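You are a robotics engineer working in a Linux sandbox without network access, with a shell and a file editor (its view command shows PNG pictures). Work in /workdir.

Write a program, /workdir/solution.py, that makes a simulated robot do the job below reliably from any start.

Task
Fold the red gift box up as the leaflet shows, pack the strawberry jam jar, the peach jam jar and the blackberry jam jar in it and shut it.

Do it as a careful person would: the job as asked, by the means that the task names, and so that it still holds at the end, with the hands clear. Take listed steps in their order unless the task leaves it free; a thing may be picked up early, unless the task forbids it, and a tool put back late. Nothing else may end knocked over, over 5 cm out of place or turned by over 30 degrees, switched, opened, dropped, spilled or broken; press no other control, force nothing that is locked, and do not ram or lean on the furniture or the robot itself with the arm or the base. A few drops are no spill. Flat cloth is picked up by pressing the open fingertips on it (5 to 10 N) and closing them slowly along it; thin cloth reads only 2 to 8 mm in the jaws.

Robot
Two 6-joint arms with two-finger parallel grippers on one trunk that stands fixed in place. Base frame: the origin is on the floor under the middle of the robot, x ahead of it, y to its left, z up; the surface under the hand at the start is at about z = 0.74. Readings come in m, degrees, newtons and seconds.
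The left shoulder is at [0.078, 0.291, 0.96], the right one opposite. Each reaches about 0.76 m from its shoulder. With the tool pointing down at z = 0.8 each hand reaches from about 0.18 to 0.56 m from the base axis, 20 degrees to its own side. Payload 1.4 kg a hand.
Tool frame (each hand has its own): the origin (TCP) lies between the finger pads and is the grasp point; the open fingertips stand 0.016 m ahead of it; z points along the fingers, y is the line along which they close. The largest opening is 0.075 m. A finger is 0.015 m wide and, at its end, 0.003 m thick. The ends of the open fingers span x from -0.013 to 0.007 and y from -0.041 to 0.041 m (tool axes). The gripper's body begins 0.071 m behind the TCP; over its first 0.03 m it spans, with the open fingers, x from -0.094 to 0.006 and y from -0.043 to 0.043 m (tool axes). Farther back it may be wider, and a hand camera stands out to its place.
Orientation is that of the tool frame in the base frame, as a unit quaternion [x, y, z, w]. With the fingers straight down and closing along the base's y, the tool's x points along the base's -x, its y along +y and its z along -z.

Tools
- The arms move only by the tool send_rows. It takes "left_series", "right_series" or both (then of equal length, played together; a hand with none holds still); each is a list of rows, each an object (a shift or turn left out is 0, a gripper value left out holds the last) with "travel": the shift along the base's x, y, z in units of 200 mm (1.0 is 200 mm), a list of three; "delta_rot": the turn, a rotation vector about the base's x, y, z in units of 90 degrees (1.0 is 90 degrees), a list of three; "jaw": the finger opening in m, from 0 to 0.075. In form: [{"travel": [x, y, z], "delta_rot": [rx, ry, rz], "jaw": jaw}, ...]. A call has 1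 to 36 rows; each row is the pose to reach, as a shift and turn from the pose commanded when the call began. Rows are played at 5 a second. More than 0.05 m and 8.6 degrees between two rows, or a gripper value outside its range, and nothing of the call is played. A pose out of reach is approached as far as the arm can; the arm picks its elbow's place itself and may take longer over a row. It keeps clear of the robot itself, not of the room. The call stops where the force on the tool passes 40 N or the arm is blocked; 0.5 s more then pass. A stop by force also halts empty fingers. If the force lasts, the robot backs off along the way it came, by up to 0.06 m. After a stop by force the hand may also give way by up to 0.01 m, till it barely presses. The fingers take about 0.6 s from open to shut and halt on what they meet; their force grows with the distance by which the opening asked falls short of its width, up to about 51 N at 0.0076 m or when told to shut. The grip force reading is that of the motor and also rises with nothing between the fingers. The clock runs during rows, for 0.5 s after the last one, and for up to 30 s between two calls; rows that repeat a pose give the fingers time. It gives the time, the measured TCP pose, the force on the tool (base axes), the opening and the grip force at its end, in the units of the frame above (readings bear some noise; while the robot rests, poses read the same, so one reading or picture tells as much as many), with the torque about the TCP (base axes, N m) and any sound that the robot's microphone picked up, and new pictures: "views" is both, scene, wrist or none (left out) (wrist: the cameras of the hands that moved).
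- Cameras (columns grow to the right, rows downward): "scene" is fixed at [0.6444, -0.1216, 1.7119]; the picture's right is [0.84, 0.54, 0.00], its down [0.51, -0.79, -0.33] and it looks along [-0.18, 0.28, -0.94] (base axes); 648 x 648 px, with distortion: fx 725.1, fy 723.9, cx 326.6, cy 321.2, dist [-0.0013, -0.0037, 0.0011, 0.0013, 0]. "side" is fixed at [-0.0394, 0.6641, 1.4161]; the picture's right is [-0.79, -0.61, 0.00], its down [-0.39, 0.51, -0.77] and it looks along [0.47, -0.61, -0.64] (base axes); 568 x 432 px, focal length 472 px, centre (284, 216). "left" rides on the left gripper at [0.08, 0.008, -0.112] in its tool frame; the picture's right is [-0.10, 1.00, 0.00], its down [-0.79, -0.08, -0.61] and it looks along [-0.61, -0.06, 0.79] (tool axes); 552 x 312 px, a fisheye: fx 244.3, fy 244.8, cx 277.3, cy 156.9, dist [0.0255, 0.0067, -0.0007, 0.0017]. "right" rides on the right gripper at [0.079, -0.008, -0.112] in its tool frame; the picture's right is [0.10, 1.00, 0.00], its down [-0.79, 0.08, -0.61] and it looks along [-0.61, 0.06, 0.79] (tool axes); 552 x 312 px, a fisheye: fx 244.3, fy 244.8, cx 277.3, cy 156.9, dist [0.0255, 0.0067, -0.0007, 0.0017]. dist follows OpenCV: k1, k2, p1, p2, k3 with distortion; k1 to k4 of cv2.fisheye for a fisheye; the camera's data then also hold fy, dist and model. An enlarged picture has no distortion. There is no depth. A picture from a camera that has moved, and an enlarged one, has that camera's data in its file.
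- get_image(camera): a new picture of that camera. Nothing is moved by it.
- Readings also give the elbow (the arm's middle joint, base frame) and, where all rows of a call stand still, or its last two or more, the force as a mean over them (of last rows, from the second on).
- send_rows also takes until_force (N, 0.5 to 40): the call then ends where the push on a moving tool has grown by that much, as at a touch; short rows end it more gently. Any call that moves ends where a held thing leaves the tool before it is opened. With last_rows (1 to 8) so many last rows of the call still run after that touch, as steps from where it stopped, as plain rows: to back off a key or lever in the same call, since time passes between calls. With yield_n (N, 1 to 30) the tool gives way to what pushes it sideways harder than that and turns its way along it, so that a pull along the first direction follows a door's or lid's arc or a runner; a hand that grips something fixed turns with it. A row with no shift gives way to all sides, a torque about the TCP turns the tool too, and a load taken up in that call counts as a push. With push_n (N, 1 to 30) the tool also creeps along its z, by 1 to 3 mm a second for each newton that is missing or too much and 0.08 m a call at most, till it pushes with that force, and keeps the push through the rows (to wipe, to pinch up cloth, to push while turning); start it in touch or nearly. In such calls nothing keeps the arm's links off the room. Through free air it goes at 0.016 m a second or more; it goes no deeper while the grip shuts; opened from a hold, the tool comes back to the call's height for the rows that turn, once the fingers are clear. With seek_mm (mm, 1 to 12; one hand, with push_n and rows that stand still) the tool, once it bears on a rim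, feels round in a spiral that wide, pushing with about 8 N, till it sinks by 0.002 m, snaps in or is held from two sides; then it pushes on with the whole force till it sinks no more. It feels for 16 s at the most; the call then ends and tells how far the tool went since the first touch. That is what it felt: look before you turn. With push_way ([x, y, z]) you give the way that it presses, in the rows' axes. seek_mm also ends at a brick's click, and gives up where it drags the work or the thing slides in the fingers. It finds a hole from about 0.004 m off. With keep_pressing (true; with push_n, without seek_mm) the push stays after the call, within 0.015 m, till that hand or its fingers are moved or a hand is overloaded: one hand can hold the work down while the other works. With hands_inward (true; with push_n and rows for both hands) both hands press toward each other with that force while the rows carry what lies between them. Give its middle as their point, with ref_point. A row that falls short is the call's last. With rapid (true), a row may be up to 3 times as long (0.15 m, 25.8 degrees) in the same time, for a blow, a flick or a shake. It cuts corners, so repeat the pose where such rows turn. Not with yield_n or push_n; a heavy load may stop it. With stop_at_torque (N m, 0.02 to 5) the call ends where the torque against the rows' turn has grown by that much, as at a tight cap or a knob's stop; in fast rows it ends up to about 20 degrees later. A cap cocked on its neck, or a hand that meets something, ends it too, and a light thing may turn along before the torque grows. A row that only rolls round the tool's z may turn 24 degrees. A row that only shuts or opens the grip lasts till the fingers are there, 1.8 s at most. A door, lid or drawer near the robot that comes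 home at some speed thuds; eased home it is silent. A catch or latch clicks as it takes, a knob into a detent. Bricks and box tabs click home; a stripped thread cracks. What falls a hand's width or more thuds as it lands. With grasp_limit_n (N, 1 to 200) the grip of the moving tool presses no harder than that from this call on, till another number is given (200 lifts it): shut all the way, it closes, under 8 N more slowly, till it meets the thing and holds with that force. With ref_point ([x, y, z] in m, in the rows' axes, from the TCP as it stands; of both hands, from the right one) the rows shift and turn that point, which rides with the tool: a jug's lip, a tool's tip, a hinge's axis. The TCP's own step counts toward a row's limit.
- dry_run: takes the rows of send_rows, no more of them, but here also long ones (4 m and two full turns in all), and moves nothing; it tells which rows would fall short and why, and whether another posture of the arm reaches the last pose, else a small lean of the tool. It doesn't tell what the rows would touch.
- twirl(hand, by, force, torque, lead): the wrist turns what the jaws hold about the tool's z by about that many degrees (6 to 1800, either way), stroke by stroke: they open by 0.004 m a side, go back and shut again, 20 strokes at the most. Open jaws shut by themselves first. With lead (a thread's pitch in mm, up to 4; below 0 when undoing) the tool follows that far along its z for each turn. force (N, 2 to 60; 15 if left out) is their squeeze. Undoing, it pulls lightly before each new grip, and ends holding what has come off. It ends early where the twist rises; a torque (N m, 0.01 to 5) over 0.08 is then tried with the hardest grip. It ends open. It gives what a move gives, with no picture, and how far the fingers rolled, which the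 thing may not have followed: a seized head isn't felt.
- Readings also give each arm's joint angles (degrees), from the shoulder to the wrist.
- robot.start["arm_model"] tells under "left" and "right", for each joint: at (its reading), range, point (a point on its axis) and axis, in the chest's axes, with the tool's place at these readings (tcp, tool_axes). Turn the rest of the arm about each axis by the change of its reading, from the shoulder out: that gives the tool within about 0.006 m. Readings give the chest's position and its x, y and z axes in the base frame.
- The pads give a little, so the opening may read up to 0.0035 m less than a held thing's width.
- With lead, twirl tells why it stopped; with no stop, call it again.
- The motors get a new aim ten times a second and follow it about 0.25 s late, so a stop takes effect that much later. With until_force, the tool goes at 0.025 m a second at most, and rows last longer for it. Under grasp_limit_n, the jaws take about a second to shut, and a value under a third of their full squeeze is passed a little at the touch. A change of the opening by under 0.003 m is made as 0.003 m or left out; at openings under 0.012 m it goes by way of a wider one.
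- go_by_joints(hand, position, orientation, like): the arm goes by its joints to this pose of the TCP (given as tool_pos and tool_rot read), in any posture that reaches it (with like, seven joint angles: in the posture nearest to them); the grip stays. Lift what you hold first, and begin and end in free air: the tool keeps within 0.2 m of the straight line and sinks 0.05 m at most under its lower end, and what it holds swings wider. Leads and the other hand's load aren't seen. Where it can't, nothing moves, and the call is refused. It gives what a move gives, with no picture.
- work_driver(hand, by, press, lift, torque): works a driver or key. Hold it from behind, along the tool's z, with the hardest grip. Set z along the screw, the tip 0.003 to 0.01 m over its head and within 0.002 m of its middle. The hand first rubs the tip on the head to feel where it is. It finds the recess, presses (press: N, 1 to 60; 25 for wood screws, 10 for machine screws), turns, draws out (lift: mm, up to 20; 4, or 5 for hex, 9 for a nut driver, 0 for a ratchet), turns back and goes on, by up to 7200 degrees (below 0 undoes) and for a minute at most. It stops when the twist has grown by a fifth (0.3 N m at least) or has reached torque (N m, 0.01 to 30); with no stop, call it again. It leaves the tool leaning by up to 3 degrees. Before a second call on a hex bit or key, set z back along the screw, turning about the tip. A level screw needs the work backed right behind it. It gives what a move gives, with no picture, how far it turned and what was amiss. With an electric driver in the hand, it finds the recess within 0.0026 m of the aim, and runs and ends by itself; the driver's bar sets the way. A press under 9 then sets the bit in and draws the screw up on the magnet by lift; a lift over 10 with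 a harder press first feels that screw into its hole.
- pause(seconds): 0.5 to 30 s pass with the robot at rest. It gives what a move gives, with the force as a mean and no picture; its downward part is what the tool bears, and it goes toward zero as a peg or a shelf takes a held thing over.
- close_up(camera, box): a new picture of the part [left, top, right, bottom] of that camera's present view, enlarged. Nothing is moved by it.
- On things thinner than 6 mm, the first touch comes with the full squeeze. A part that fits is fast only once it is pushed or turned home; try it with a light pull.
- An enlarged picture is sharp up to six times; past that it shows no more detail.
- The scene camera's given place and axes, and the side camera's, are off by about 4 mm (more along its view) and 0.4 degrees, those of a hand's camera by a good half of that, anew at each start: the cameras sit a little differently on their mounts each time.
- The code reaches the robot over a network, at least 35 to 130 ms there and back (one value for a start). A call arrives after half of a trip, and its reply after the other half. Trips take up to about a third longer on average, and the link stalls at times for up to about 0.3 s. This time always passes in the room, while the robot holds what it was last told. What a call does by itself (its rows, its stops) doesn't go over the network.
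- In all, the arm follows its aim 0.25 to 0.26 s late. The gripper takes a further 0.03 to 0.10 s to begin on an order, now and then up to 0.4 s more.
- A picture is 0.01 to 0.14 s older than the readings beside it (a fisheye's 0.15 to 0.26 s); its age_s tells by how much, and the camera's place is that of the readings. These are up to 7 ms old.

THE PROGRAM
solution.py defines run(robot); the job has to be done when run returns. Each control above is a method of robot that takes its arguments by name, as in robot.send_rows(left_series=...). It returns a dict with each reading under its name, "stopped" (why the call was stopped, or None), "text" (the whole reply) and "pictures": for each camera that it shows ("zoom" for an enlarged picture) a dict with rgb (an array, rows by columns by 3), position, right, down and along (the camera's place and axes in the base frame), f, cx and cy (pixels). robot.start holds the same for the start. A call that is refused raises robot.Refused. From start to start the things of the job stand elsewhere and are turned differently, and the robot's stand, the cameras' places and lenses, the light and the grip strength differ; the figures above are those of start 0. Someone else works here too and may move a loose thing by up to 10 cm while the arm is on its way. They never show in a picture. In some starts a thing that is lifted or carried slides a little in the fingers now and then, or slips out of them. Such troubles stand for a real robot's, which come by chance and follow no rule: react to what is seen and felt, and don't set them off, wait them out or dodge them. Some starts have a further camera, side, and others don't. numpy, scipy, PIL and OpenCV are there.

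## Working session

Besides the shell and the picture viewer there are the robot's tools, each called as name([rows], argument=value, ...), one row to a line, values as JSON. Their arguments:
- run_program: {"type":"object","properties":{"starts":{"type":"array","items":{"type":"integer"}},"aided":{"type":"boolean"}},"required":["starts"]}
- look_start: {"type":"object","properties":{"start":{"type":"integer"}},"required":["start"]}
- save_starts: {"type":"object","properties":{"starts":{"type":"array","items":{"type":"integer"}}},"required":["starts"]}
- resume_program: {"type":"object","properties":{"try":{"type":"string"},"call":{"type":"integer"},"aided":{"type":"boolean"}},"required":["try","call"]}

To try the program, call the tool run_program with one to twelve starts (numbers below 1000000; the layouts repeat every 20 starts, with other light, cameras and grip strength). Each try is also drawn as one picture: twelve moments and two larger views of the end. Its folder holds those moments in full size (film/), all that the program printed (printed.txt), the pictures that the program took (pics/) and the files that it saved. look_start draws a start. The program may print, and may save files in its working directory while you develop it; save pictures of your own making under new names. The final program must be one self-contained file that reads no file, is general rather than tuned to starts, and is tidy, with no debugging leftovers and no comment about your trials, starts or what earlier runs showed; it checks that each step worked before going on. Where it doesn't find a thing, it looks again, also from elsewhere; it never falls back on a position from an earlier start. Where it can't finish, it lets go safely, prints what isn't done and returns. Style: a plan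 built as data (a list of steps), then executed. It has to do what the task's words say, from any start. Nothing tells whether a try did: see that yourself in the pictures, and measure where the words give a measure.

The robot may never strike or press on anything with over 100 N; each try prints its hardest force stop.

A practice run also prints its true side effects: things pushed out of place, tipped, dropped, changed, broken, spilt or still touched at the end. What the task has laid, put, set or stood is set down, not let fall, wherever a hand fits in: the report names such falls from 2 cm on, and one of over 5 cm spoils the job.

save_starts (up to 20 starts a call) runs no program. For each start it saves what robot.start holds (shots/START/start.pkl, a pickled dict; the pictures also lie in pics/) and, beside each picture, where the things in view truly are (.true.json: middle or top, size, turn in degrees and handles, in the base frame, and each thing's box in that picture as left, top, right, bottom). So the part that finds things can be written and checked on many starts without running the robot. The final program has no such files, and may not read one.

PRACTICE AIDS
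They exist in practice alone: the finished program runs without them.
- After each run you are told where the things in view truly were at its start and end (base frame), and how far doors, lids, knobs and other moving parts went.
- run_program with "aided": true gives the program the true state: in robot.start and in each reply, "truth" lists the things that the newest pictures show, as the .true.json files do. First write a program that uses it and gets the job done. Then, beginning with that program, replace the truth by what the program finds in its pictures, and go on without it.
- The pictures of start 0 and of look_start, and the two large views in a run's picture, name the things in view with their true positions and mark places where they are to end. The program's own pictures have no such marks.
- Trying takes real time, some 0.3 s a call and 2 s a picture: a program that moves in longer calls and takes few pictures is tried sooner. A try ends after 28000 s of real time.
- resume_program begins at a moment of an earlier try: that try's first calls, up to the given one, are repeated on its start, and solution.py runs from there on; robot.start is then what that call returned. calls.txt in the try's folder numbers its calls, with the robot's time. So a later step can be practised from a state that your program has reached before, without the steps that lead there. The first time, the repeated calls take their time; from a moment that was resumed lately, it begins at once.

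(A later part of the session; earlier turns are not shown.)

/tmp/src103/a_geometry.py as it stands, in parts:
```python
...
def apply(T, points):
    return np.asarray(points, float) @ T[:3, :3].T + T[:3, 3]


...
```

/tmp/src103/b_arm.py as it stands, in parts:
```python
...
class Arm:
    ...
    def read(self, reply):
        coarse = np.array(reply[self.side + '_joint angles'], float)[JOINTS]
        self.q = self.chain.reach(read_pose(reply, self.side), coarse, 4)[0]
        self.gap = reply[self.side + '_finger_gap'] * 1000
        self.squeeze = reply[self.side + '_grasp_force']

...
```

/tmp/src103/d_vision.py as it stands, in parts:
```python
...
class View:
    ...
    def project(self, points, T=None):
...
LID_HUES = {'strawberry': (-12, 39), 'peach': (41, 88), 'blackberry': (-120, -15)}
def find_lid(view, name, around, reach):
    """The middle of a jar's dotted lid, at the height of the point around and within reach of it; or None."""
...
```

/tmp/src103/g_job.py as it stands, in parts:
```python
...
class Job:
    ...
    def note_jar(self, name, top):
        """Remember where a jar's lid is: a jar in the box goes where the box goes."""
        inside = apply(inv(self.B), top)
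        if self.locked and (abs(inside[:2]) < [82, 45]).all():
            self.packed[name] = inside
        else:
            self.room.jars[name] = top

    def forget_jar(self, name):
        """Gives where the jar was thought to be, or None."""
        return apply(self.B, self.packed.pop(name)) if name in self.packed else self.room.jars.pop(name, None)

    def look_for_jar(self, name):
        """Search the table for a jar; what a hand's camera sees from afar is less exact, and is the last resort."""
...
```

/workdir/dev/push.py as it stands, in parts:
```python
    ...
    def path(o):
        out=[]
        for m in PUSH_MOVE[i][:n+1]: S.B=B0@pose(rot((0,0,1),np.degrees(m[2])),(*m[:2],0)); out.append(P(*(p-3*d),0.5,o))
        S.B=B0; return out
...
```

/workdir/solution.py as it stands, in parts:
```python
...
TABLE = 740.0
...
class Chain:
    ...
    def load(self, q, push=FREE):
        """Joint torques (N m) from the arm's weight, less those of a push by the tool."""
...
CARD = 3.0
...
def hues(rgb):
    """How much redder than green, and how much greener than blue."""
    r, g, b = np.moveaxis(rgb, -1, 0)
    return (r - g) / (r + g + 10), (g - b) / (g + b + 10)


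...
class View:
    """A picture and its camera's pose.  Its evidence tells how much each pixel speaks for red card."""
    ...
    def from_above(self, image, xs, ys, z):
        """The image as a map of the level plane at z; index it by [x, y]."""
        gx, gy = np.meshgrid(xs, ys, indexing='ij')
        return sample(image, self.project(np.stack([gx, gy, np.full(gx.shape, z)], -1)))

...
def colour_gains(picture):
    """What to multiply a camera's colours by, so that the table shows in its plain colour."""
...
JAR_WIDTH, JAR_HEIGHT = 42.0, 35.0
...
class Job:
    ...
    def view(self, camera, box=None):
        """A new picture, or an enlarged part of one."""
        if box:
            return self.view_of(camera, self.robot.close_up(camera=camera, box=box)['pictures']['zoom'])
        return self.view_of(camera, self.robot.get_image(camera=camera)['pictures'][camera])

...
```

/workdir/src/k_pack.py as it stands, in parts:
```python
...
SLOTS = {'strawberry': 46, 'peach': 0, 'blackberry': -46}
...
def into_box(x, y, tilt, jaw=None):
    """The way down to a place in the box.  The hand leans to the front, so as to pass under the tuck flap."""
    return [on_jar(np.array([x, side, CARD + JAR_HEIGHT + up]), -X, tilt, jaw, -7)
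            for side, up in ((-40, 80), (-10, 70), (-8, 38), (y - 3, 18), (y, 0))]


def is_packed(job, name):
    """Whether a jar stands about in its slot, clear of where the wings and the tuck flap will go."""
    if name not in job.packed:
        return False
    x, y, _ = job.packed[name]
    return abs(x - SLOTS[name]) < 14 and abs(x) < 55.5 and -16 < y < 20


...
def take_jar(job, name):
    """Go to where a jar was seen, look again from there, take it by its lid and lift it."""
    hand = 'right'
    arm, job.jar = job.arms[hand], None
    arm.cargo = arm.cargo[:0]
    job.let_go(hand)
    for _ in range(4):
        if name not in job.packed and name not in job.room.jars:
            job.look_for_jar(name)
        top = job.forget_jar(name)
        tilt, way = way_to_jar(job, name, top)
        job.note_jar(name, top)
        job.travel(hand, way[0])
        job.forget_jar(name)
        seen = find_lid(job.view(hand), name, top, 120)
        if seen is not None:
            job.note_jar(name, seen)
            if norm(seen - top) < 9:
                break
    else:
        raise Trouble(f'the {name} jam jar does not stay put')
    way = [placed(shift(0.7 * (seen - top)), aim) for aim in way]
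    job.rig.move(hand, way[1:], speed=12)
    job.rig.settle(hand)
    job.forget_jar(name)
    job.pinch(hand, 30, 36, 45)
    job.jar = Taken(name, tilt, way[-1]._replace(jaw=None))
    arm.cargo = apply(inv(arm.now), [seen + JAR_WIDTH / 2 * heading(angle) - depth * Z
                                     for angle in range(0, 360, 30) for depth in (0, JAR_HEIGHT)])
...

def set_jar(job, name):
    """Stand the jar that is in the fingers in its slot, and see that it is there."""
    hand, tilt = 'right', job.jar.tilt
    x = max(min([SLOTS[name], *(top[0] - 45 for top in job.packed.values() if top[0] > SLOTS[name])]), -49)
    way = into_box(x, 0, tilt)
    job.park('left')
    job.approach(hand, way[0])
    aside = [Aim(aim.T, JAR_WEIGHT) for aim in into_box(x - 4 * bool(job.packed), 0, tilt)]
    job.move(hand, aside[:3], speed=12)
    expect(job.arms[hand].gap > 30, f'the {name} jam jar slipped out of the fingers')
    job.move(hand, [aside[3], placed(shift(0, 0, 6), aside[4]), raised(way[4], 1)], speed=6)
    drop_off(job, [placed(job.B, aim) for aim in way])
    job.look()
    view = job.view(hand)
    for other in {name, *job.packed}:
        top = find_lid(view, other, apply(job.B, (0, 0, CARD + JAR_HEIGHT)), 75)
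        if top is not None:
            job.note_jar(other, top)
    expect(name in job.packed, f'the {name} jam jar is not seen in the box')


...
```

View /tmp/v315b.png

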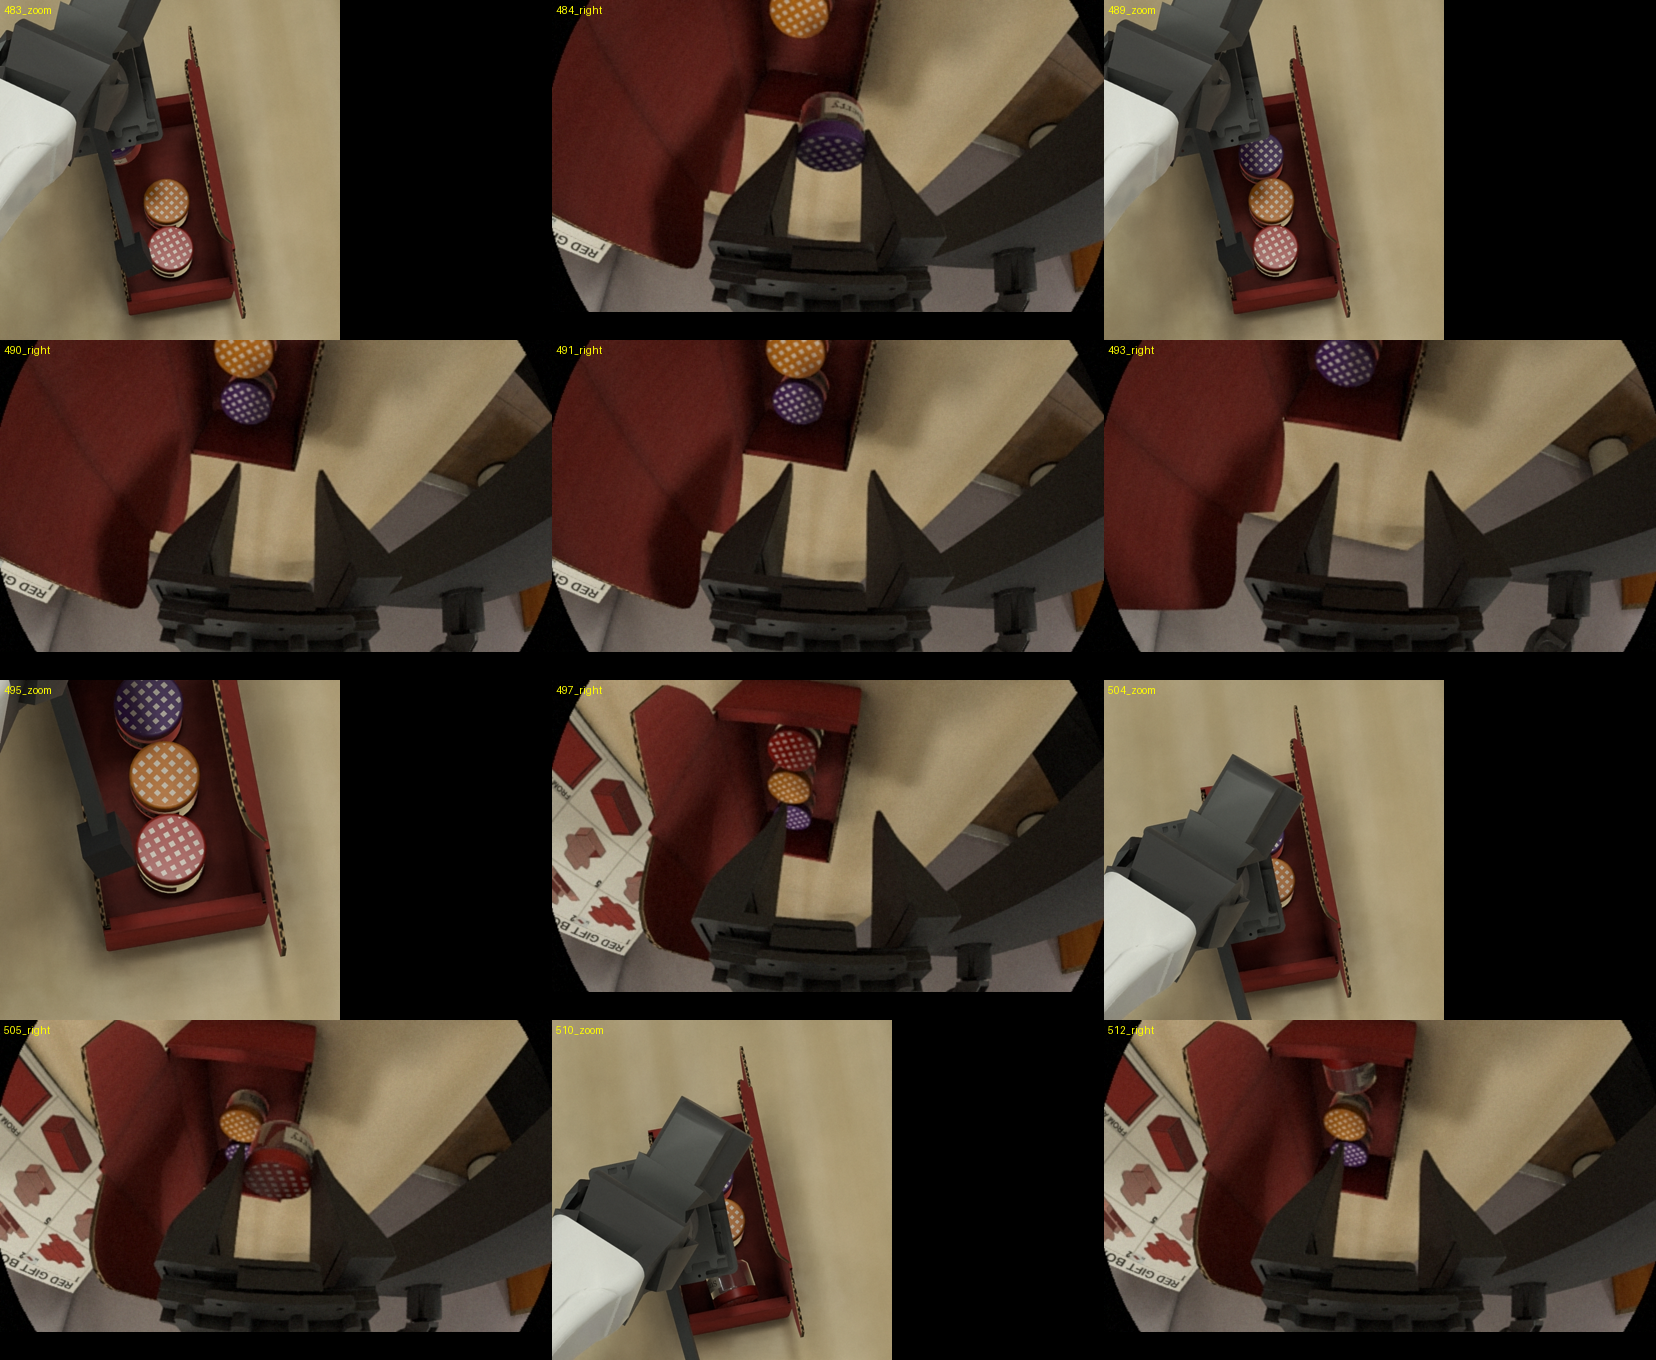

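```bash
cd /workdir; sed -n 245,300p src/d_vision.py; grep -n "def colour_gains" -A22 src/d_vision.py; grep -n "def hues" -A10 src/d_vision.py; grep -n "class View" -A50 src/d_vision.py; ls dev; cat runs/103_start315/pics/491_right.json; ls runs/103_start315/pics | head -12
```

```text
        self.angles, self.B = self.shape(self.x)
        self.share, self.doubts = len(miss) / max(in_sight, 25), dict(zip(self.names, doubts[3:]))


JAR_WIDTH, JAR_HEIGHT = 42.0, 35.0
LID_HUES = {'strawberry': (-12, 39), 'peach': (41, 88), 'blackberry': (-120, -15)}


def find_lid(view, name, around, reach):
    """The middle of a jar's dotted lid, at the height of the point around and within reach of it; or None."""
    xs, ys = (c + np.arange(-reach - 26, reach + 27.0) for c in around[:2])
    rgb = view.from_above(view.picture['rgb'], xs, ys, around[2])
    light = cv2.GaussianBlur(np.log(rgb[..., 1:].sum(2) + 20), (0, 0), 1.1)
    xx, yy, xy = (cv2.Sobel(light, -1, *order) / 4 for order in ((2, 0), (0, 2), (1, 1)))
    dots = -(xx + yy) / 2 - 1.5 * np.hypot((xx - yy) / 2, xy) > 0.010
    dotted = cv2.dilate(dots.astype('f4'), cv2.getStructuringElement(cv2.MORPH_ELLIPSE, (5, 5)))
    warm, yellow = hues(cv2.GaussianBlur(rgb, (0, 0), 3))
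    hued = (np.digitize(np.degrees(np.arctan2(yellow, warm)), LID_HUES[name]) == 1) & (np.hypot(warm, yellow) > 0.05)
    radius = np.hypot(*np.mgrid[-26:27, -26:27])
    disc, ring = radius < 20, abs(radius - 24) < 2.5
    kernel = disc / disc.sum() - 0.3 * ring / ring.sum()
    score = cv2.matchTemplate(dotted * hued, kernel.astype('f4'), cv2.TM_CCORR)
    if score.max() < 0.5:
        return None
    middle = around + np.r_[np.unravel_index(score.argmax(), score.shape), reach] - reach
    away = unit((middle - view.T[:3, 3]) * [1, 1, 0])
    ways = np.array([rot(Z, angle) @ away for angle in range(-110, 111, 5)])
    trials = middle + np.array(list(product(np.arange(-3, 3.1, 0.5), np.arange(-3, 3.1, 0.5), [0])))
    inside, outside = (sample(view.rgb, view.project(trials[:, None] + r * ways)) for r in (19.8, 22.2))
    return trials[norm((inside - outside).mean(1), axis=1).argmax()]


138:def colour_gains(picture):
139-    """What to multiply a camera's colours by, so that the table shows in its plain colour."""
140-    view, xs, ys = View(picture), np.arange(250, 600, 5.0), np.arange(-250, 480, 5.0)
141-    colours = view.from_above(view.rgb, xs, ys, TABLE).reshape(-1, 3)
142-    colours = colours[is_buff(colours)]
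143-    table = np.median(colours[colours[:, 1] > np.percentile(colours[:, 1], 30)], axis=0)
144-    return np.array([1.14, 1, 0.74]) * table[1] / table
145-
146-
147-def locate_camera(view, B, reaches, spread):
148-    """The camera's true pose, from the outline of the flat blank at B; also how many edge points agree."""
149-    x, (_, ends, normals) = np.zeros(6), view.borders(frames(FLAT, B))
150-    for reach in reaches:
151-        if len(ends) < 30:
152-            return view.T, 0
153-        seen, found, _ = view.find_borders(ends, normals, reach, view.T @ twist(x))
154-        if found.sum() < 30:
155-            return view.T, 0
156-
157-        def misses(x):
158-            return ((view.project(ends.mean(1), view.T @ twist(x)) - seen) * normals).sum(1)[found]
159-        x, miss, _ = solve_robustly(misses, x, reach / 5, spread)
160-    return view.T @ twist(x), int((abs(miss) < 0.6).sum())
3:def hues(rgb):
4-    """How much redder than green, and how much greener than blue."""
5-    r, g, b = np.moveaxis(rgb, -1, 0)
6-    return (r - g) / (r + g + 10), (g - b) / (g + b + 10)
7-
8-
9-def is_red(rgb):
10-    warm, yellow = hues(rgb)
11-    return (warm > 0.27) & (yellow < 0.72 * warm) & (rgb[..., 0] > 22)
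12-
13-
29:class View:
30-    """A picture and its camera's pose.  Its evidence tells how much each pixel speaks for red card."""
31-
32-    def __init__(self, picture, T=None):
33-        self.picture, self.is_on_hand = picture, picture.get('model') == 'fisheye'
34-        self.T = camera_pose(picture) if T is None else T
35-        self.rgb = cv2.GaussianBlur(picture['rgb'].astype('f4'), (0, 0), 0.8)
36-        red = is_red(self.rgb).astype('f4')
37-        thin = cv2.morphologyEx(red, cv2.MORPH_CLOSE, np.ones((7, 7) if self.is_on_hand else (9, 9))) > red
38-        self.evidence = np.where(thin, -1.5, red - is_buff(self.rgb))
39-        self.size = np.array(self.evidence.shape[::-1])
40-        self.hidden = np.zeros(self.evidence.shape, 'u1')
41-
42-    def project(self, points, T=None):
43-        p, T = self.picture, self.T if T is None else T
44-        d = (np.reshape(points, (-1, 3)) - T[:3, 3]) @ T[:3, :3]
45-        k = p.get('dist')
46-        if self.is_on_hand:
47-            r = np.hypot(d[:, 0], d[:, 1]) + 1e-9
48-            t = np.arctan2(r, d[:, 2])
49-            xy = d[:, :2] * (t * np.polyval([*k[3::-1], 1], np.minimum(t * t, 2.5)) / r)[:, None]
50-        else:
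51-            xy = d[:, :2] / np.maximum(d[:, 2:], 1)
52-            if k is not None:
53-                x, y = xy.T
54-                r2 = np.minimum(x * x + y * y, 2)
55-                g = 1 + r2 * (k[0] + r2 * k[1])
56-                xy = np.c_[x * g + 2 * k[2] * x * y + k[3] * (r2 + 2 * x * x),
57-                           y * g + k[2] * (r2 + 2 * y * y) + 2 * k[3] * x * y]
58-        return (xy * [p['f'], p.get('fy', p['f'])] + [p['cx'], p['cy']]).reshape(*np.shape(points)[:-1], 2)
59-
60-    def hide(self, points):
61-        """Note that something with these corners is in the way."""
62-        if len(points):
63-            cv2.fillConvexPoly(self.hidden, cv2.convexHull(self.project(points).astype('i4')), 1)
64-            self.evidence[(self.hidden > 0) & (self.evidence < 0)] = 0
65-
66-    def doubt(self, mask):
67-        """Within the mask, take for the table only what plainly has its colour."""
68-        plain = (hues(self.rgb)[1] > 0.115) & (self.rgb[..., 1] > 60)
69-        self.evidence[mask & (self.evidence == -1) & ~plain] = 0
70-
71-    def from_above(self, image, xs, ys, z):
72-        """The image as a map of the level plane at z; index it by [x, y]."""
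73-        gx, gy = np.meshgrid(xs, ys, indexing='ij')
74-        return sample(image, self.project(np.stack([gx, gy, np.full(gx.shape, z)], -1)))
75-
76-    def rims(self, placed):
77-        """The rims on the card's near and far faces, which way round they run, and where its thickness shows."""
78-        T = np.array(list(placed.values()))[OWNER]
79-        ends, normal = RIM @ T[:, :3, :3].swapaxes(1, 2) + T[:, None, :3, 3], T[:, :3, 2]
aid.py
aid_old.py
an
arm.py
box.py
c1.py
c_box_old.py
cal10.pkl
conv.py
d_vision_old.py
dist.py
dry.py
dry.sh
dry2.py
dry3.py
e1.py
e10.py
e11.py
e12.py
e13.py
e14.py
e15.py
e16.py
e17.py
e18.py
e19.py
e2.py
e20.py
e21.py
e22.py
e23.py
e24.py
e25.py
e26.py
e27.py
e28.py
e29.py
e3.py
e30.py
e31.py
e32.py
e33.py
e4.py
e5.py
e6.py
e7.py
e8.py
e9.py
ease.py
ed.py
from.sh
head.py
lib.py
lidstat.py
lidstat2.py
log.sh
looks.py
mk.sh
mock.py
mock2.py
mont.py
old2
ortho.png
pre.py
prim.py
push.py
st.py
state
t_cal.py
t_cal2.py
t_cal3.py
t_cal4.py
t_find.py
t_fing.py
t_fing2.py
t_fing3.py
t_lid.py
t_look.py
t_looks.py
t_places.py
t_push.py
t_room.py
t_room2.py
t_share.py
wedge2d.py
x1.py
x2.py
x3.py
x4.py
x5.py
x6.py
{"position": [0.3599, 0.0388, 0.9378], "right": [-0.971, -0.1735, -0.1644], "down": [-0.2294, 0.4817, 0.8458], "along": [-0.0675, 0.8589, -0.5076], "f": 244.3, "cx": 277.3, "cy": 156.9, "fy": 244.8, "dist": [0.0255, 0.0067, -0.0007, 0.0017], "model": "fisheye", "age_s": 0.171}000_left.json
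000_left.png
000_right.json
000_right.png
000_scene.json
000_scene.png
000_side.json
000_side.png
001_scene.json
001_scene.png
003_scene.json
003_scene.png
```

```bash
cd /workdir; cat > dev/t_hue.py <<'E'
import sys, json, glob, os, re
sys.path.insert(0,'/workdir')
import numpy as np, cv2
from PIL import Image
import solution as S
from solution import *
def pic(p):
    d=json.load(open(p[:-4]+'.json')); d['rgb']=np.array(Image.open(p).convert('RGB')); return d
def blobs(view, around, reach):
    xs, ys = (c + np.arange(-reach - 26, reach + 27.0) for c in around[:2])
    rgb = view.from_above(view.picture['rgb'], xs, ys, around[2])
    light = cv2.GaussianBlur(np.log(rgb[..., 1:].sum(2) + 20), (0, 0), 1.1)
    xx, yy, xy = (cv2.Sobel(light, -1, *order) / 4 for order in ((2, 0), (0, 2), (1, 1)))
    dots = -(xx + yy) / 2 - 1.5 * np.hypot((xx - yy) / 2, xy) > 0.010
    dotted = cv2.dilate(dots.astype('f4'), cv2.getStructuringElement(cv2.MORPH_ELLIPSE, (5, 5)))
    warm, yellow = hues(cv2.GaussianBlur(rgb, (0, 0), 3))
    H=np.degrees(np.arctan2(yellow, warm))
    radius = np.hypot(*np.mgrid[-26:27, -26:27])
    disc, ring = radius < 20, abs(radius - 24) < 2.5
    kernel = disc / disc.sum() - 0.3 * ring / ring.sum()
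    score = cv2.matchTemplate(dotted*(np.hypot(warm,yellow)>0.05), kernel.astype('f4'), cv2.TM_CCORR)
    out=[]
    while score.max()>0.5 and len(out)<3:
        i,j=np.unravel_index(score.argmax(), score.shape)
        h=H[i:i+53,j:j+53][radius<15]
        out.append((round(float(score.max()),2), np.percentile(h,[10,50,90]).round().astype(int).tolist()))
        cv2.circle(score,(int(j),int(i)),34,0,-1)
    return out
def one(run):
    g=colour_gains(pic(run+'/pics/000_right.png'))
    res=[]
    for p in sorted(glob.glob(run+'/pics/*_right.png')):
        n=int(os.path.basename(p)[:3])
        if n<400: continue
        d=pic(p); d['rgb']=np.clip(d['rgb']*g,0,255).round().astype('u1')
        v=View(d)
        if v.T[2,3]>1000: continue
        c=v.T[:3,3]+v.T[:3,2]*min(260,(v.T[2,3]-777)/max(-v.T[2,2],.1)); c[2]=TABLE+CARD+JAR_HEIGHT
        for s,h in blobs(v,c,130): res.append((n,s,h))
    return run,g,res
if __name__=='__main__':
    from multiprocessing import Pool
    runs=sorted(sum((glob.glob(a) for a in sys.argv[1:]),[]))
    for run,g,res in Pool(6).map(one,runs):
        hs=np.array([h[1] for n,s,h in res if s>0.58])
        def rng(a,b):
            x=hs[(hs>=a)&(hs<b)]
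            return f'{x.min()}..{x.max()}({len(x)})' if len(x) else '-'
        print(run[5:],g.round(2),'black',rng(-150,-14),'| straw',rng(-14,28),'| mid',rng(28,43),'| peach',rng(43,100))
        if '315' in run: print([(n,s,h) for n,s,h in res if 480<n<500])
E
nproc; time python dev/t_hue.py 'runs/103_*' 'runs/102_*'
```

```text
2
102_start300 [1.01 1.   0.96] black -48..-47(3) | straw 12..16(4) | mid - | peach 57..60(3)
102_start301 [1.02 1.   0.96] black -50..-45(3) | straw 10..15(6) | mid - | peach 56..60(8)
102_start302 [0.99 1.   1.03] black -54..-45(3) | straw 10..15(4) | mid - | peach 52..61(5)
102_start303 [0.99 1.   1.01] black -49..-41(5) | straw 13..21(3) | mid - | peach 60..62(4)
102_start304 [1.05 1.   0.95] black -50..-43(4) | straw 13..20(5) | mid - | peach 58..62(8)
102_start305 [1.05 1.   0.91] black -48..-36(5) | straw 13..20(3) | mid - | peach 60..62(4)
102_start306 [0.98 1.   0.98] black -53..-34(4) | straw 13..23(6) | mid - | peach 62..69(5)
102_start307 [1.04 1.   1.  ] black -52..-38(8) | straw 11..12(7) | mid - | peach 51..59(8)
102_start308 [0.96 1.   1.05] black -49..-44(4) | straw 12..17(8) | mid - | peach 57..60(7)
102_start309 [0.99 1.   0.97] black -50..-39(6) | straw 11..17(3) | mid - | peach 58..60(4)
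102_start310 [1.06 1.   0.94] black -50..-39(4) | straw 11..16(5) | mid - | peach 58..62(8)
102_start311 [1.01 1.   1.08] black -48..-42(4) | straw 12..14(8) | mid - | peach 53..60(7)
103_start312 [1.02 1.   0.98] black -47..-40(5) | straw 14..17(3) | mid - | peach 60..63(4)
103_start313 [1.08 1.   0.88] black -49..-42(7) | straw 12..17(7) | mid - | peach 59..63(6)
103_start314 [1.01 1.   0.99] black -50..-39(5) | straw 12..20(6) | mid - | peach 59..62(7)
103_start315 [1.   1.   0.99] black -50..-44(9) | straw 12..14(7) | mid - | peach 56..63(12)
[(484, 0.65, [53, 60, 61]), (490, 0.75, [-47, -45, -38]), (490, 0.62, [53, 59, 61]), (491, 0.74, [-47, -45, -37]), (491, 0.6, [54, 60, 61]), (491, 0.52, [7, 9, 10]), (493, 0.72, [-47, -44, -37]), (497, 0.81, [12, 13, 14]), (497, 0.73, [56, 58, 60]), (497, 0.64, [-49, -48, -30])]
103_start316 [1.02 1.   0.99] black -50..-42(6) | straw 13..20(3) | mid - | peach 60..63(9)
103_start317 [0.97 1.   1.  ] black -48..-41(4) | straw 13..13(6) | mid - | peach 51..60(7)
103_start318 [1.01 1.   0.99] black -51..-42(5) | straw 12..19(8) | mid - | peach 57..62(7)
103_start319 [0.98 1.   1.01] black -47..-42(4) | straw 14..21(3) | mid - | peach 60..61(6)
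103_start320 [1.01 1.   1.07] black -48..-46(3) | straw 13..18(3) | mid - | peach 59..62(3)
103_start321 [1.   1.   0.98] black -49..-41(6) | straw 12..14(4) | mid - | peach 60..63(7)
103_start322 [0.96 1.   1.04] black -47..-45(3) | straw 12..15(3) | mid - | peach 55..59(3)
103_start323 [0.99 1.   0.99] black -49..-38(3) | straw 13..19(3) | mid - | peach 59..60(3)
real	0m8.761s
user	0m13.979s
sys	0m2.281s
```

```bash
cd /workdir; python - <<'E'
import re
s=open('dev/t_hue.py').read()
s=s.replace("score.max()>0.5 and len(out)<3","score.max()>0.38 and len(out)<4")
s=s.replace("out.append((round(float(score.max()),2), np.percentile(h,[10,50,90]).round().astype(int).tolist()))",
"""m=radius<15; sub=lambda a:a[i:i+53,j:j+53][m]
        out.append((round(float(score.max()),2), [0,int(np.median(h)),round(float(np.median(sub(warm))),2),int(np.median(sub(cv2.GaussianBlur(rgb,(0,0),3)[...,1:].sum(2)))),round(float(sub(light).std()),3), view.project(np.array([xs[i+26],ys[j+26],around[2]])).round().tolist()]))""")
s=s[:s.index("if __name__")]+'''
if __name__=='__main__':
    from multiprocessing import Pool
    runs=sorted(sum((glob.glob(a) for a in sys.argv[1:]),[]))
    rows=[]
    for run,g,res in Pool(2).map(one,runs):
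        for n,s,h in res:
            if -12<h[1]<39: rows.append((h[2],s,h[1],h[3],h[4],run[5:],n,h[5]))
    rows.sort()
    print(len(rows))
    a=np.array([r[:5] for r in rows])
    for lo,hi in ((0,.2),(.2,.3),(.3,.4),(.4,.45),(.45,.5),(.5,.55),(.55,.6),(.6,.65),(.65,.7),(.7,1)):
        x=a[(a[:,0]>=lo)&(a[:,0]<hi)]
        if len(x): print(lo,hi,len(x),'score',np.percentile(x[:,1],[0,10,50,100]),'gb',np.percentile(x[:,3],[0,50,100]),'std',np.percentile(x[:,4],[0,50,100]))
    for r in rows:
        if r[0]>0.55 and r[1]>0.44: print(r)
'''
open('dev/t_hue2.py','w').write(s)
E
time python dev/t_hue2.py 'runs/103_*' 'runs/102_*' 'runs/098_*'
```

```text
565
0 0.2 1 score [0.42 0.42 0.42 0.42] gb [97. 97. 97.] std [0.402 0.402 0.402]
0.2 0.3 19 score [0.38 0.39 0.41 0.72] gb [ 42.  70. 218.] std [0.166 0.237 0.852]
0.3 0.4 254 score [0.38 0.44 0.56 0.88] gb [  6.  86. 223.] std [0.138  0.3095 0.675 ]
0.4 0.45 105 score [0.38 0.42 0.56 0.86] gb [  7.  87. 149.] std [0.156 0.327 0.726]
0.45 0.5 48 score [0.38  0.39  0.425 0.51 ] gb [ 6. 17. 52.] std [0.111  0.2565 0.582 ]
0.5 0.55 53 score [0.38 0.39 0.42 0.54] gb [ 8. 13. 31.] std [0.05  0.172 0.465]
0.55 0.6 50 score [0.38 0.39 0.42 0.56] gb [ 3. 13. 22.] std [0.049  0.0975 0.398 ]
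0.6 0.65 30 score [0.38 0.39 0.43 0.51] gb [ 5.   8.5 15. ] std [0.045 0.09  0.431]
0.65 0.7 5 score [0.39 0.39 0.4  0.44] gb [ 5.  7. 10.] std [0.069 0.136 0.211]
(0.56, 0.47, 16, 15, 0.081, '098_start224', 501, [206.0, 88.0])
(0.56, 0.47, 21, 19, 0.215, '103_start323', 440, [313.0, 32.0])
(0.56, 0.49, 20, 15, 0.215, '103_start323', 467, [340.0, 104.0])
(0.56, 0.52, 8, 9, 0.074, '103_start315', 491, [275.0, 99.0])
(0.57, 0.46, 9, 8, 0.146, '103_start323', 501, [221.0, 109.0])
(0.57, 0.51, 13, 16, 0.087, '098_start224', 507, [245.0, 107.0])
(0.58, 0.56, 11, 15, 0.234, '103_start323', 509, [250.0, 85.0])
(0.59, 0.46, 8, 9, 0.095, '103_start323', 501, [274.0, 120.0])
(0.59, 0.47, 6, 7, 0.084, '103_start317', 470, [227.0, 109.0])
(0.59, 0.48, 6, 8, 0.208, '102_start305', 474, [273.0, 115.0])
(0.6, 0.49, 9, 12, 0.078, '103_start317', 486, [224.0, 109.0])
(0.6, 0.51, 18, 11, 0.051, '103_start323', 469, [312.0, 85.0])
(0.6, 0.51, 18, 11, 0.055, '103_start323', 467, [303.0, 88.0])
(0.61, 0.45, 11, 10, 0.071, '103_start315', 484, [236.0, 99.0])
(0.61, 0.46, 8, 7, 0.081, '102_start303', 452, [264.0, 119.0])
(0.62, 0.46, 6, 6, 0.08, '103_start315', 476, [256.0, 115.0])
(0.64, 0.46, 5, 6, 0.097, '102_start305', 474, [237.0, 112.0])
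(0.64, 0.47, 5, 7, 0.097, '103_start323', 485, [263.0, 145.0])
real	0m13.620s
user	0m21.858s
sys	0m2.985s
```

```bash
cd /workdir; python - <<'E'
s=open('dev/t_hue2.py').read()
s=s[:s.index("if __name__")]+'''
if __name__=='__main__':
    from multiprocessing import Pool
    runs=sorted(sum((glob.glob(a) for a in sys.argv[1:]),[]))
    rows=[]
    for run,g,res in Pool(2).map(one,runs):
        for n,s,h in res: rows.append((h[2],s,h[1],h[3],h[4],run[5:],n,h[5]))
    a=np.array([r[:5] for r in rows])
    for name,(lo,hi) in LID_HUES.items():
        for s0,s1 in ((.47,.52),(.52,.58),(.58,.7),(.7,1)):
            x=a[(a[:,2]>lo)&(a[:,2]<hi)&(a[:,1]>=s0)&(a[:,1]<s1)]
            print(name,s0,s1,len(x),np.sort(x[:,3])[:32].astype(int).tolist())
'''
open('dev/t_hue3.py','w').write(s)
E
time python dev/t_hue3.py 'runs/103_*' 'runs/102_*' 'runs/098_*' 'runs/095_*' 'runs/093_*'; grep -n "find_lid" src/*.py
```

```text
strawberry 0.47 0.52 170 [5, 5, 6, 6, 6, 7, 7, 7, 7, 7, 7, 7, 7, 8, 8, 8, 8, 9, 9, 9, 9, 9, 10, 10, 10, 10, 10, 10, 11, 11, 11, 11]
strawberry 0.52 0.58 87 [6, 9, 10, 10, 15, 21, 32, 32, 36, 39, 40, 40, 42, 42, 42, 45, 47, 48, 49, 50, 50, 52, 52, 52, 52, 52, 54, 54, 55, 56, 56, 57]
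strawberry 0.58 0.7 79 [69, 71, 83, 84, 86, 90, 93, 95, 98, 103, 103, 107, 107, 107, 107, 107, 108, 108, 109, 109, 110, 110, 111, 111, 113, 113, 113, 113, 114, 114, 114, 114]
strawberry 0.7 1 211 [59, 59, 63, 63, 64, 64, 65, 65, 66, 66, 71, 71, 72, 72, 72, 72, 72, 73, 73, 73, 73, 73, 74, 75, 75, 75, 75, 75, 76, 76, 77, 77]
peach 0.47 0.52 47 [42, 58, 59, 60, 63, 78, 83, 91, 95, 98, 102, 105, 115, 122, 123, 132, 139, 139, 142, 142, 144, 147, 147, 149, 149, 150, 150, 154, 162, 166, 172, 172]
peach 0.52 0.58 55 [96, 104, 108, 116, 117, 124, 125, 125, 126, 126, 128, 134, 137, 143, 144, 144, 145, 145, 146, 148, 152, 152, 153, 154, 156, 156, 159, 161, 162, 164, 165, 168]
peach 0.58 0.7 112 [104, 125, 126, 132, 132, 136, 137, 140, 140, 141, 141, 145, 146, 146, 146, 146, 147, 149, 149, 153, 154, 154, 155, 155, 155, 158, 158, 159, 159, 160, 163, 163]
peach 0.7 1 225 [84, 86, 94, 98, 98, 99, 99, 100, 104, 104, 107, 107, 107, 107, 108, 109, 110, 112, 112, 113, 114, 114, 116, 116, 117, 117, 118, 120, 120, 120, 122, 122]
blackberry 0.47 0.52 51 [43, 44, 49, 54, 58, 59, 60, 61, 61, 61, 61, 62, 62, 62, 62, 64, 65, 65, 66, 69, 69, 69, 69, 71, 72, 74, 74, 75, 76, 76, 77, 78]
blackberry 0.52 0.58 23 [70, 74, 77, 81, 97, 104, 113, 133, 139, 142, 145, 147, 147, 153, 161, 173, 193, 206, 209, 211, 225, 243, 285]
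blackberry 0.58 0.7 43 [119, 124, 129, 129, 142, 146, 151, 151, 159, 160, 160, 163, 163, 166, 168, 170, 181, 187, 192, 196, 197, 203, 203, 203, 205, 206, 210, 211, 216, 220, 223, 224]
blackberry 0.7 1 219 [78, 87, 95, 95, 98, 99, 101, 102, 104, 106, 106, 107, 107, 107, 107, 108, 109, 110, 111, 111, 111, 111, 112, 114, 114, 115, 115, 117, 118, 119, 121, 122]
src/d_vision.py:253:def find_lid(view, name, around, reach):
src/g_job.py:134:            top = find_lid(view, name, np.array([420, 0, TABLE + 4 + JAR_HEIGHT]), 550)
src/g_job.py:137:                closer = find_lid(self.close_up(corners), name, top, 45)
src/k_pack.py:65:        seen = find_lid(job.view(hand), name, top, 120)
src/k_pack.py:106:        top = find_lid(view, other, apply(job.B, (0, 0, CARD + JAR_HEIGHT)), 75)
real	0m20.169s
user	0m33.408s
sys	0m4.690s
```

```bash
cd /workdir; python - <<'E'
s=open('dev/t_hue2.py').read()
s=s[:s.index("if __name__")]+'''
if __name__=='__main__':
    from multiprocessing import Pool
    from PIL import ImageDraw
    runs=sorted(sum((glob.glob(a) for a in sys.argv[1:]),[]))
    rows=[]
    for run,g,res in Pool(2).map(one,runs):
        for n,s,h in res:
            if -12<h[1]<39 and 0.49<s<0.62 and h[3]>24: rows.append((s,h[3],run,n,h[5]))
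    rows.sort(); print(len(rows))
    rows=rows[::max(1,len(rows)//60+1)]
    o=Image.new('RGB',(1500,900))
    for k,(s,gb,run,n,(u,v)) in enumerate(rows[:60]):
        im=Image.open(f'{run}/pics/{n}_right.png').crop((u-50,v-50,u+50,v+50)).resize((150,150))
        d=ImageDraw.Draw(im); d.ellipse((72,72,78,78),outline='cyan'); d.text((2,2),f'{s} {gb} {run[-3:]}/{n}',fill='yellow')
        o.paste(im,(150*(k%10),150*(k//10)))
    o.save('/tmp/blobs.png')
'''
open('dev/t_hue4.py','w').write(s)
E
time python dev/t_hue4.py 'runs/103_*' 'runs/102_*' 'runs/098_*' 'runs/095_*'
```

```text
137
real	0m17.212s
user	0m28.705s
sys	0m3.631s
```

View /tmp/blobs.png

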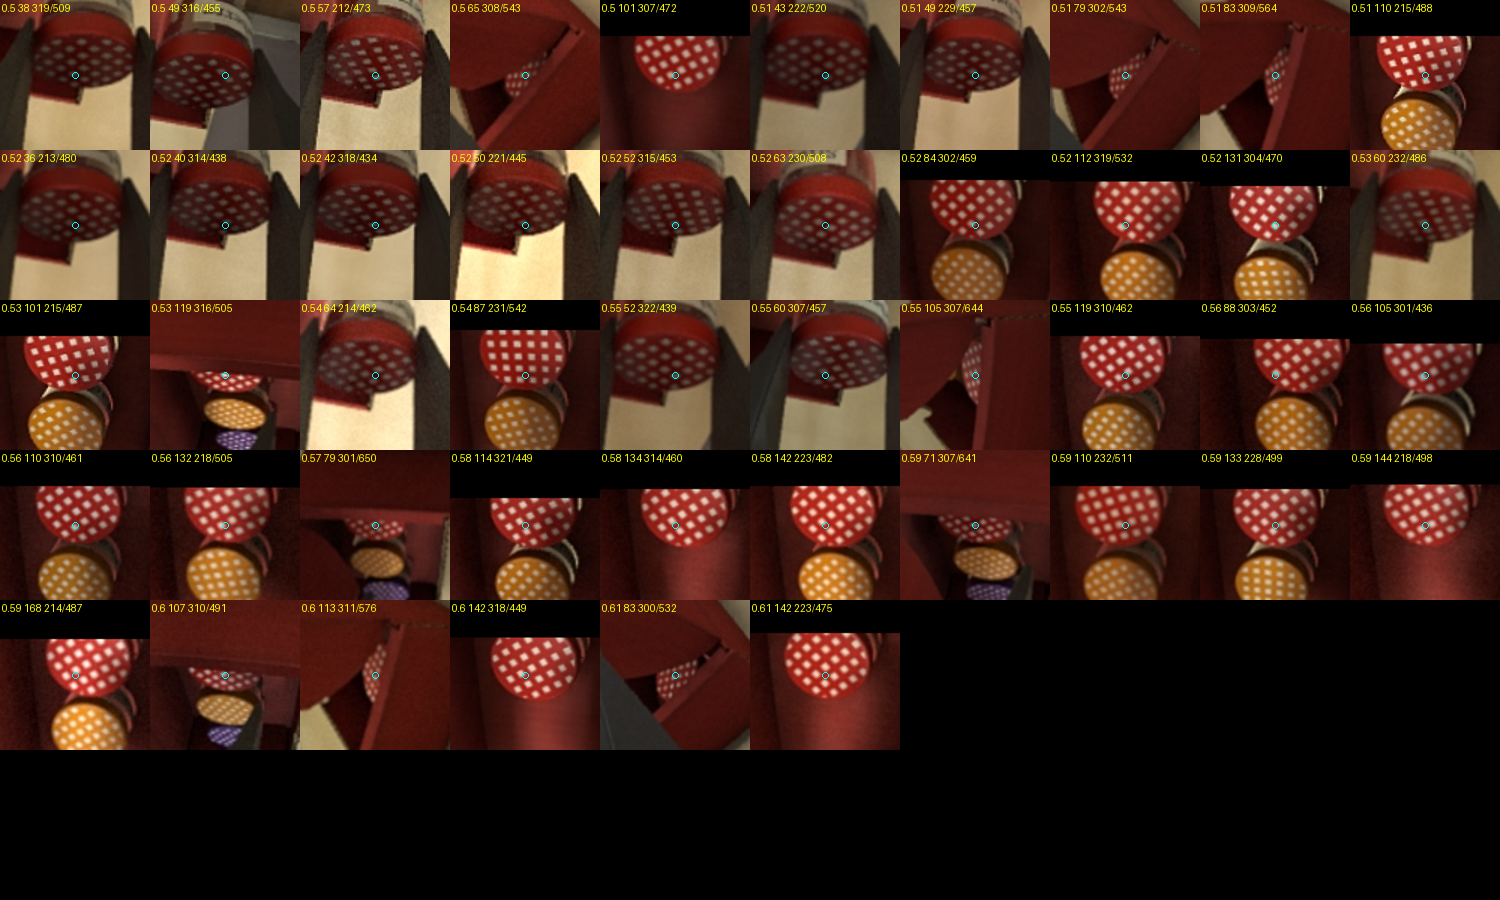

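```bash
cd /workdir; cat dev/ed.py; python - <<'E'
import sys; sys.path.insert(0,'dev')
from ed import *
import os
os.chdir('/workdir')
def rep(f,a,b):
    s=open(f).read(); assert s.count(a)==1,(f,a,s.count(a)); open(f,'w').write(s.replace(a,b))
rep('src/d_vision.py',"""    warm, yellow = hues(cv2.GaussianBlur(rgb, (0, 0), 3))
    hued = (np.digitize(np.degrees(np.arctan2(yellow, warm)), LID_HUES[name]) == 1) & (np.hypot(warm, yellow) > 0.05)
""","""    colour = cv2.GaussianBlur(rgb, (0, 0), 3)
    warm, yellow = hues(colour)
    hued = (np.digitize(np.degrees(np.arctan2(yellow, warm)), LID_HUES[name]) == 1) & (np.hypot(warm, yellow) > 0.05)
    lit = colour[..., 1:].sum(2) > 24       # the grain on shaded card looks like dots
""")
rep('src/d_vision.py',"dotted * hued, kernel","dotted * hued * lit, kernel")
rep('src/k_pack.py',"""            job.note_jar(name, seen)
            if norm(seen - top) < 9:
""","""            job.note_jar(name, seen)
            if is_packed(job, name):
                return
            if norm(seen - top) < 9:
""")
rep('src/k_pack.py',"""            job.look_for_jar(name)
        top = job.forget_jar(name)
""","""            job.look_for_jar(name)
        if is_packed(job, name):
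            return
        top = job.forget_jar(name)
""")
rep('src/k_pack.py',"""    x = max(min([SLOTS[name], *(top[0] - 45 for top in job.packed.values() if top[0] > SLOTS[name])]), -49)
    way = into_box(x, 0, tilt)
""","""    x, spare = free_slot(job, name)
    way = into_box(x, 0, tilt)
""")
rep('src/k_pack.py',"into_box(x - 4 * bool(job.packed), 0, tilt)","into_box(x + spare, 0, tilt)")
rep('src/k_pack.py','''def set_jar(job, name):''','''def free_slot(job, name):
    """Where along the box a jar is to stand, and how far from there it comes down to keep clear of its neighbours."""
    slot, others = SLOTS[name], [top[0] for top in job.packed.values()]
    low = max((x + 45 for x in others if x < slot), default=-np.inf)
    high = min((x - 45 for x in others if x > slot), default=np.inf)
    x = np.clip(slot, low, high) if low < high else (low + high) / 2
    return np.clip(x, -49, 49), 4 * (x < low + 30) - 4 * (x > high - 30)


def set_jar(job, name):''')
rep('src/k_pack.py',"""    for other in {name, *job.packed}:
        top = find_lid(view, other, apply(job.B, (0, 0, CARD + JAR_HEIGHT)), 75)
""","""    for other, (x, y, _) in {**job.packed, name: (x, 0, 0)}.items():
        top = find_lid(view, other, apply(job.B, (x, y, CARD + JAR_HEIGHT)), 30)
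""")
E
sed -n 48,122p src/k_pack.py
```

```text
def sub(f,a,b,n=1):
    f='/workdir/src/'+f+'.py'; s=open(f).read(); assert a in s,(f,a); open(f,'w').write(s.replace(a,b) if n==0 else s.replace(a,b,n))
def between(f,a,b,new):
    f='/workdir/src/'+f+'.py'; s=open(f).read(); i=s.index(a); j=s.index(b,i) if b else len(s); open(f,'w').write(s[:i]+new+s[j:])
    return choice[1], way(*choice)


def take_jar(job, name):
    """Go to where a jar was seen, look again from there, take it by its lid and lift it."""
    hand = 'right'
    arm, job.jar = job.arms[hand], None
    arm.cargo = arm.cargo[:0]
    job.let_go(hand)
    for _ in range(4):
        if name not in job.packed and name not in job.room.jars:
            job.look_for_jar(name)
        if is_packed(job, name):
            return
        top = job.forget_jar(name)
        tilt, way = way_to_jar(job, name, top)
        job.note_jar(name, top)
        job.travel(hand, way[0])
        job.forget_jar(name)
        seen = find_lid(job.view(hand), name, top, 120)
        if seen is not None:
            job.note_jar(name, seen)
            if is_packed(job, name):
                return
            if norm(seen - top) < 9:
                break
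    else:
        raise Trouble(f'the {name} jam jar does not stay put')
    way = [placed(shift(0.7 * (seen - top)), aim) for aim in way]
    job.rig.move(hand, way[1:], speed=12)
    job.rig.settle(hand)
    job.forget_jar(name)
    job.pinch(hand, 30, 36, 45)
    job.jar = Taken(name, tilt, way[-1]._replace(jaw=None))
    arm.cargo = apply(inv(arm.now), [seen + JAR_WIDTH / 2 * heading(angle) - depth * Z
                                     for angle in range(0, 360, 30) for depth in (0, JAR_HEIGHT)])
    job.rig.move(hand, [Aim(aim.T, JAR_WEIGHT) for aim in way[-2::-1]], speed=15, rest=0)


def drop_off(job, way):
    """Let go of a jar that stands, and go back the way that led down."""
    arm, job.jar = job.arms['right'], None
    arm.cargo = arm.cargo[:0]
    job.rig.grip('right', 47.5)
    job.rig.move('right', [raised(Aim(arm.now), 16), *way[-3::-1]], speed=14)


def free_slot(job, name):
    """Where along the box a jar is to stand, and how far from there it comes down to keep clear of its neighbours."""
    slot, others = SLOTS[name], [top[0] for top in job.packed.values()]
    low = max((x + 45 for x in others if x < slot), default=-np.inf)
    high = min((x - 45 for x in others if x > slot), default=np.inf)
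    x = np.clip(slot, low, high) if low < high else (low + high) / 2
    return np.clip(x, -49, 49), 4 * (x < low + 30) - 4 * (x > high - 30)


def set_jar(job, name):
    """Stand the jar that is in the fingers in its slot, and see that it is there."""
    hand, tilt = 'right', job.jar.tilt
    x, spare = free_slot(job, name)
    way = into_box(x, 0, tilt)
    job.park('left')
    job.approach(hand, way[0])
    aside = [Aim(aim.T, JAR_WEIGHT) for aim in into_box(x + spare, 0, tilt)]
    job.move(hand, aside[:3], speed=12)
    expect(job.arms[hand].gap > 30, f'the {name} jam jar slipped out of the fingers')
    job.move(hand, [aside[3], placed(shift(0, 0, 6), aside[4]), raised(way[4], 1)], speed=6)
    drop_off(job, [placed(job.B, aim) for aim in way])
    job.look()
    view = job.view(hand)
    for other, (x, y, _) in {**job.packed, name: (x, 0, 0)}.items():
        top = find_lid(view, other, apply(job.B, (x, y, CARD + JAR_HEIGHT)), 30)
        if top is not None:
            job.note_jar(other, top)
    expect(name in job.packed, f'the {name} jam jar is not seen in the box')
```

```bash
cd /workdir; python - <<'E'
def rep(f,a,b):
    s=open(f).read(); assert s.count(a)==1,(f,a,s.count(a)); open(f,'w').write(s.replace(a,b))
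rep('src/k_pack.py',"""    for other, (x, y, _) in {**job.packed, name: (x, 0, 0)}.items():
        top = find_lid(view, other, apply(job.B, (x, y, CARD + JAR_HEIGHT)), 30)
""","""    for other in {name, *job.packed}:
        top = find_lid(view, other, apply(job.B, (0, 0, CARD + JAR_HEIGHT)), 75)
""")
E
cat src/[a-y]_*.py > solution.py; cp /tmp/solution103.py /tmp/old_solution.py
cat > dev/t_hue5.py <<'E'
import sys, json, glob, os
sys.path[:0]=['/workdir','/tmp']
import numpy as np
from PIL import Image
import solution as N, old_solution as O
def pic(p):
    d=json.load(open(p[:-4]+'.json')); d['rgb']=np.array(Image.open(p).convert('RGB')); return d
def one(run):
    g=N.colour_gains(pic(run+'/pics/000_right.png')); out=[]; same=0
    for p in sorted(glob.glob(run+'/pics/*_right.png')):
        n=int(os.path.basename(p)[:3])
        if not 400<n<530: continue
        d=pic(p); d['rgb']=np.clip(d['rgb']*g,0,255).round().astype('u1'); v=N.View(d)
        if v.T[2,3]>1000: continue
        c=v.T[:3,3]+v.T[:3,2]*min(200,(v.T[2,3]-777)/max(-v.T[2,2],.1)); c[2]=N.TABLE+N.CARD+N.JAR_HEIGHT
        for name in N.LID_HUES:
            a,b=O.find_lid(v,name,c,110),N.find_lid(v,name,c,110)
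            if (a is None)!=(b is None) or a is not None and np.linalg.norm(a-b)>1.1: out.append((n,name,None if a is None else v.project(a).round().tolist(),None if b is None else v.project(b).round().tolist()))
            elif a is not None: same+=1
    return run,same,out
if __name__=='__main__':
    from multiprocessing import Pool
    for r in Pool(2).map(one,sorted(glob.glob('runs/10[23]_*'))): print(*r)
E
time python dev/t_hue5.py
python - <<'E'
import sys; sys.path.insert(0,'/workdir')
from solution import *
class J: pass
j=J()
for name,p in (('strawberry',{}),('peach',{'s':[46]}),('peach',{'s':[40]}),('blackberry',{'s':[46],'p':[-2]}),('blackberry',{'s':[46],'p':[-8]}),('strawberry',{'p':[3],'b':[-46]}),('peach',{'s':[44],'b':[-42]})):
    j.packed=p; print(name,p,free_slot(j,name))
E
```

```text
runs/102_start300 17 []
runs/102_start301 20 []
runs/102_start302 19 [(459, 'strawberry', [248.0, 13.0], [248.0, 15.0])]
runs/102_start303 17 [(444, 'strawberry', [248.0, 14.0], [241.0, 10.0])]
runs/102_start304 19 []
runs/102_start305 16 [(467, 'strawberry', [235.0, 15.0], [235.0, 10.0]), (475, 'strawberry', [242.0, 11.0], [233.0, 9.0])]
runs/102_start306 21 [(453, 'strawberry', [237.0, 12.0], [237.0, 13.0])]
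runs/102_start307 21 []
runs/102_start308 20 []
runs/102_start309 22 []
runs/102_start310 20 [(454, 'strawberry', [241.0, 14.0], [242.0, 13.0])]
runs/102_start311 22 []
runs/103_start312 18 [(495, 'strawberry', [241.0, 13.0], [239.0, 11.0])]
runs/103_start313 27 [(481, 'strawberry', [243.0, 14.0], [243.0, 12.0])]
runs/103_start314 22 []
runs/103_start315 29 [(512, 'blackberry', [253.0, 137.0], [245.0, 134.0])]
runs/103_start316 24 []
runs/103_start317 16 [(470, 'strawberry', [239.0, 16.0], [238.0, 18.0]), (493, 'strawberry', [276.0, 97.0], None)]
runs/103_start318 20 []
runs/103_start319 8 []
runs/103_start320 19 []
runs/103_start321 20 []
runs/103_start322 15 [(462, 'strawberry', [245.0, 10.0], [246.0, 14.0]), (476, 'peach', [243.0, 7.0], [243.0, 9.0])]
runs/103_start323 19 [(467, 'strawberry', [309.0, 70.0], None), (469, 'strawberry', [355.0, 91.0], None), (500, 'strawberry', [243.0, 9.0], [244.0, 14.0]), (509, 'strawberry', [253.0, 85.0], None)]
strawberry {} (np.float64(46.0), np.int64(0))
peach {'s': [46]} (np.float64(0.0), np.int64(-4))
peach {'s': [40]} (np.float64(-5.0), np.int64(-4))
blackberry {'s': [46], 'p': [-2]} (np.float64(-47.0), np.int64(-4))
blackberry {'s': [46], 'p': [-8]} (np.float64(-49.0), np.int64(-4))
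strawberry {'p': [3], 'b': [-46]} (np.float64(48.0), np.int64(4))
peach {'s': [44], 'b': [-42]} (np.float64(1.0), 0)
real	0m18.799s
user	0m33.287s
sys	0m1.245s
```

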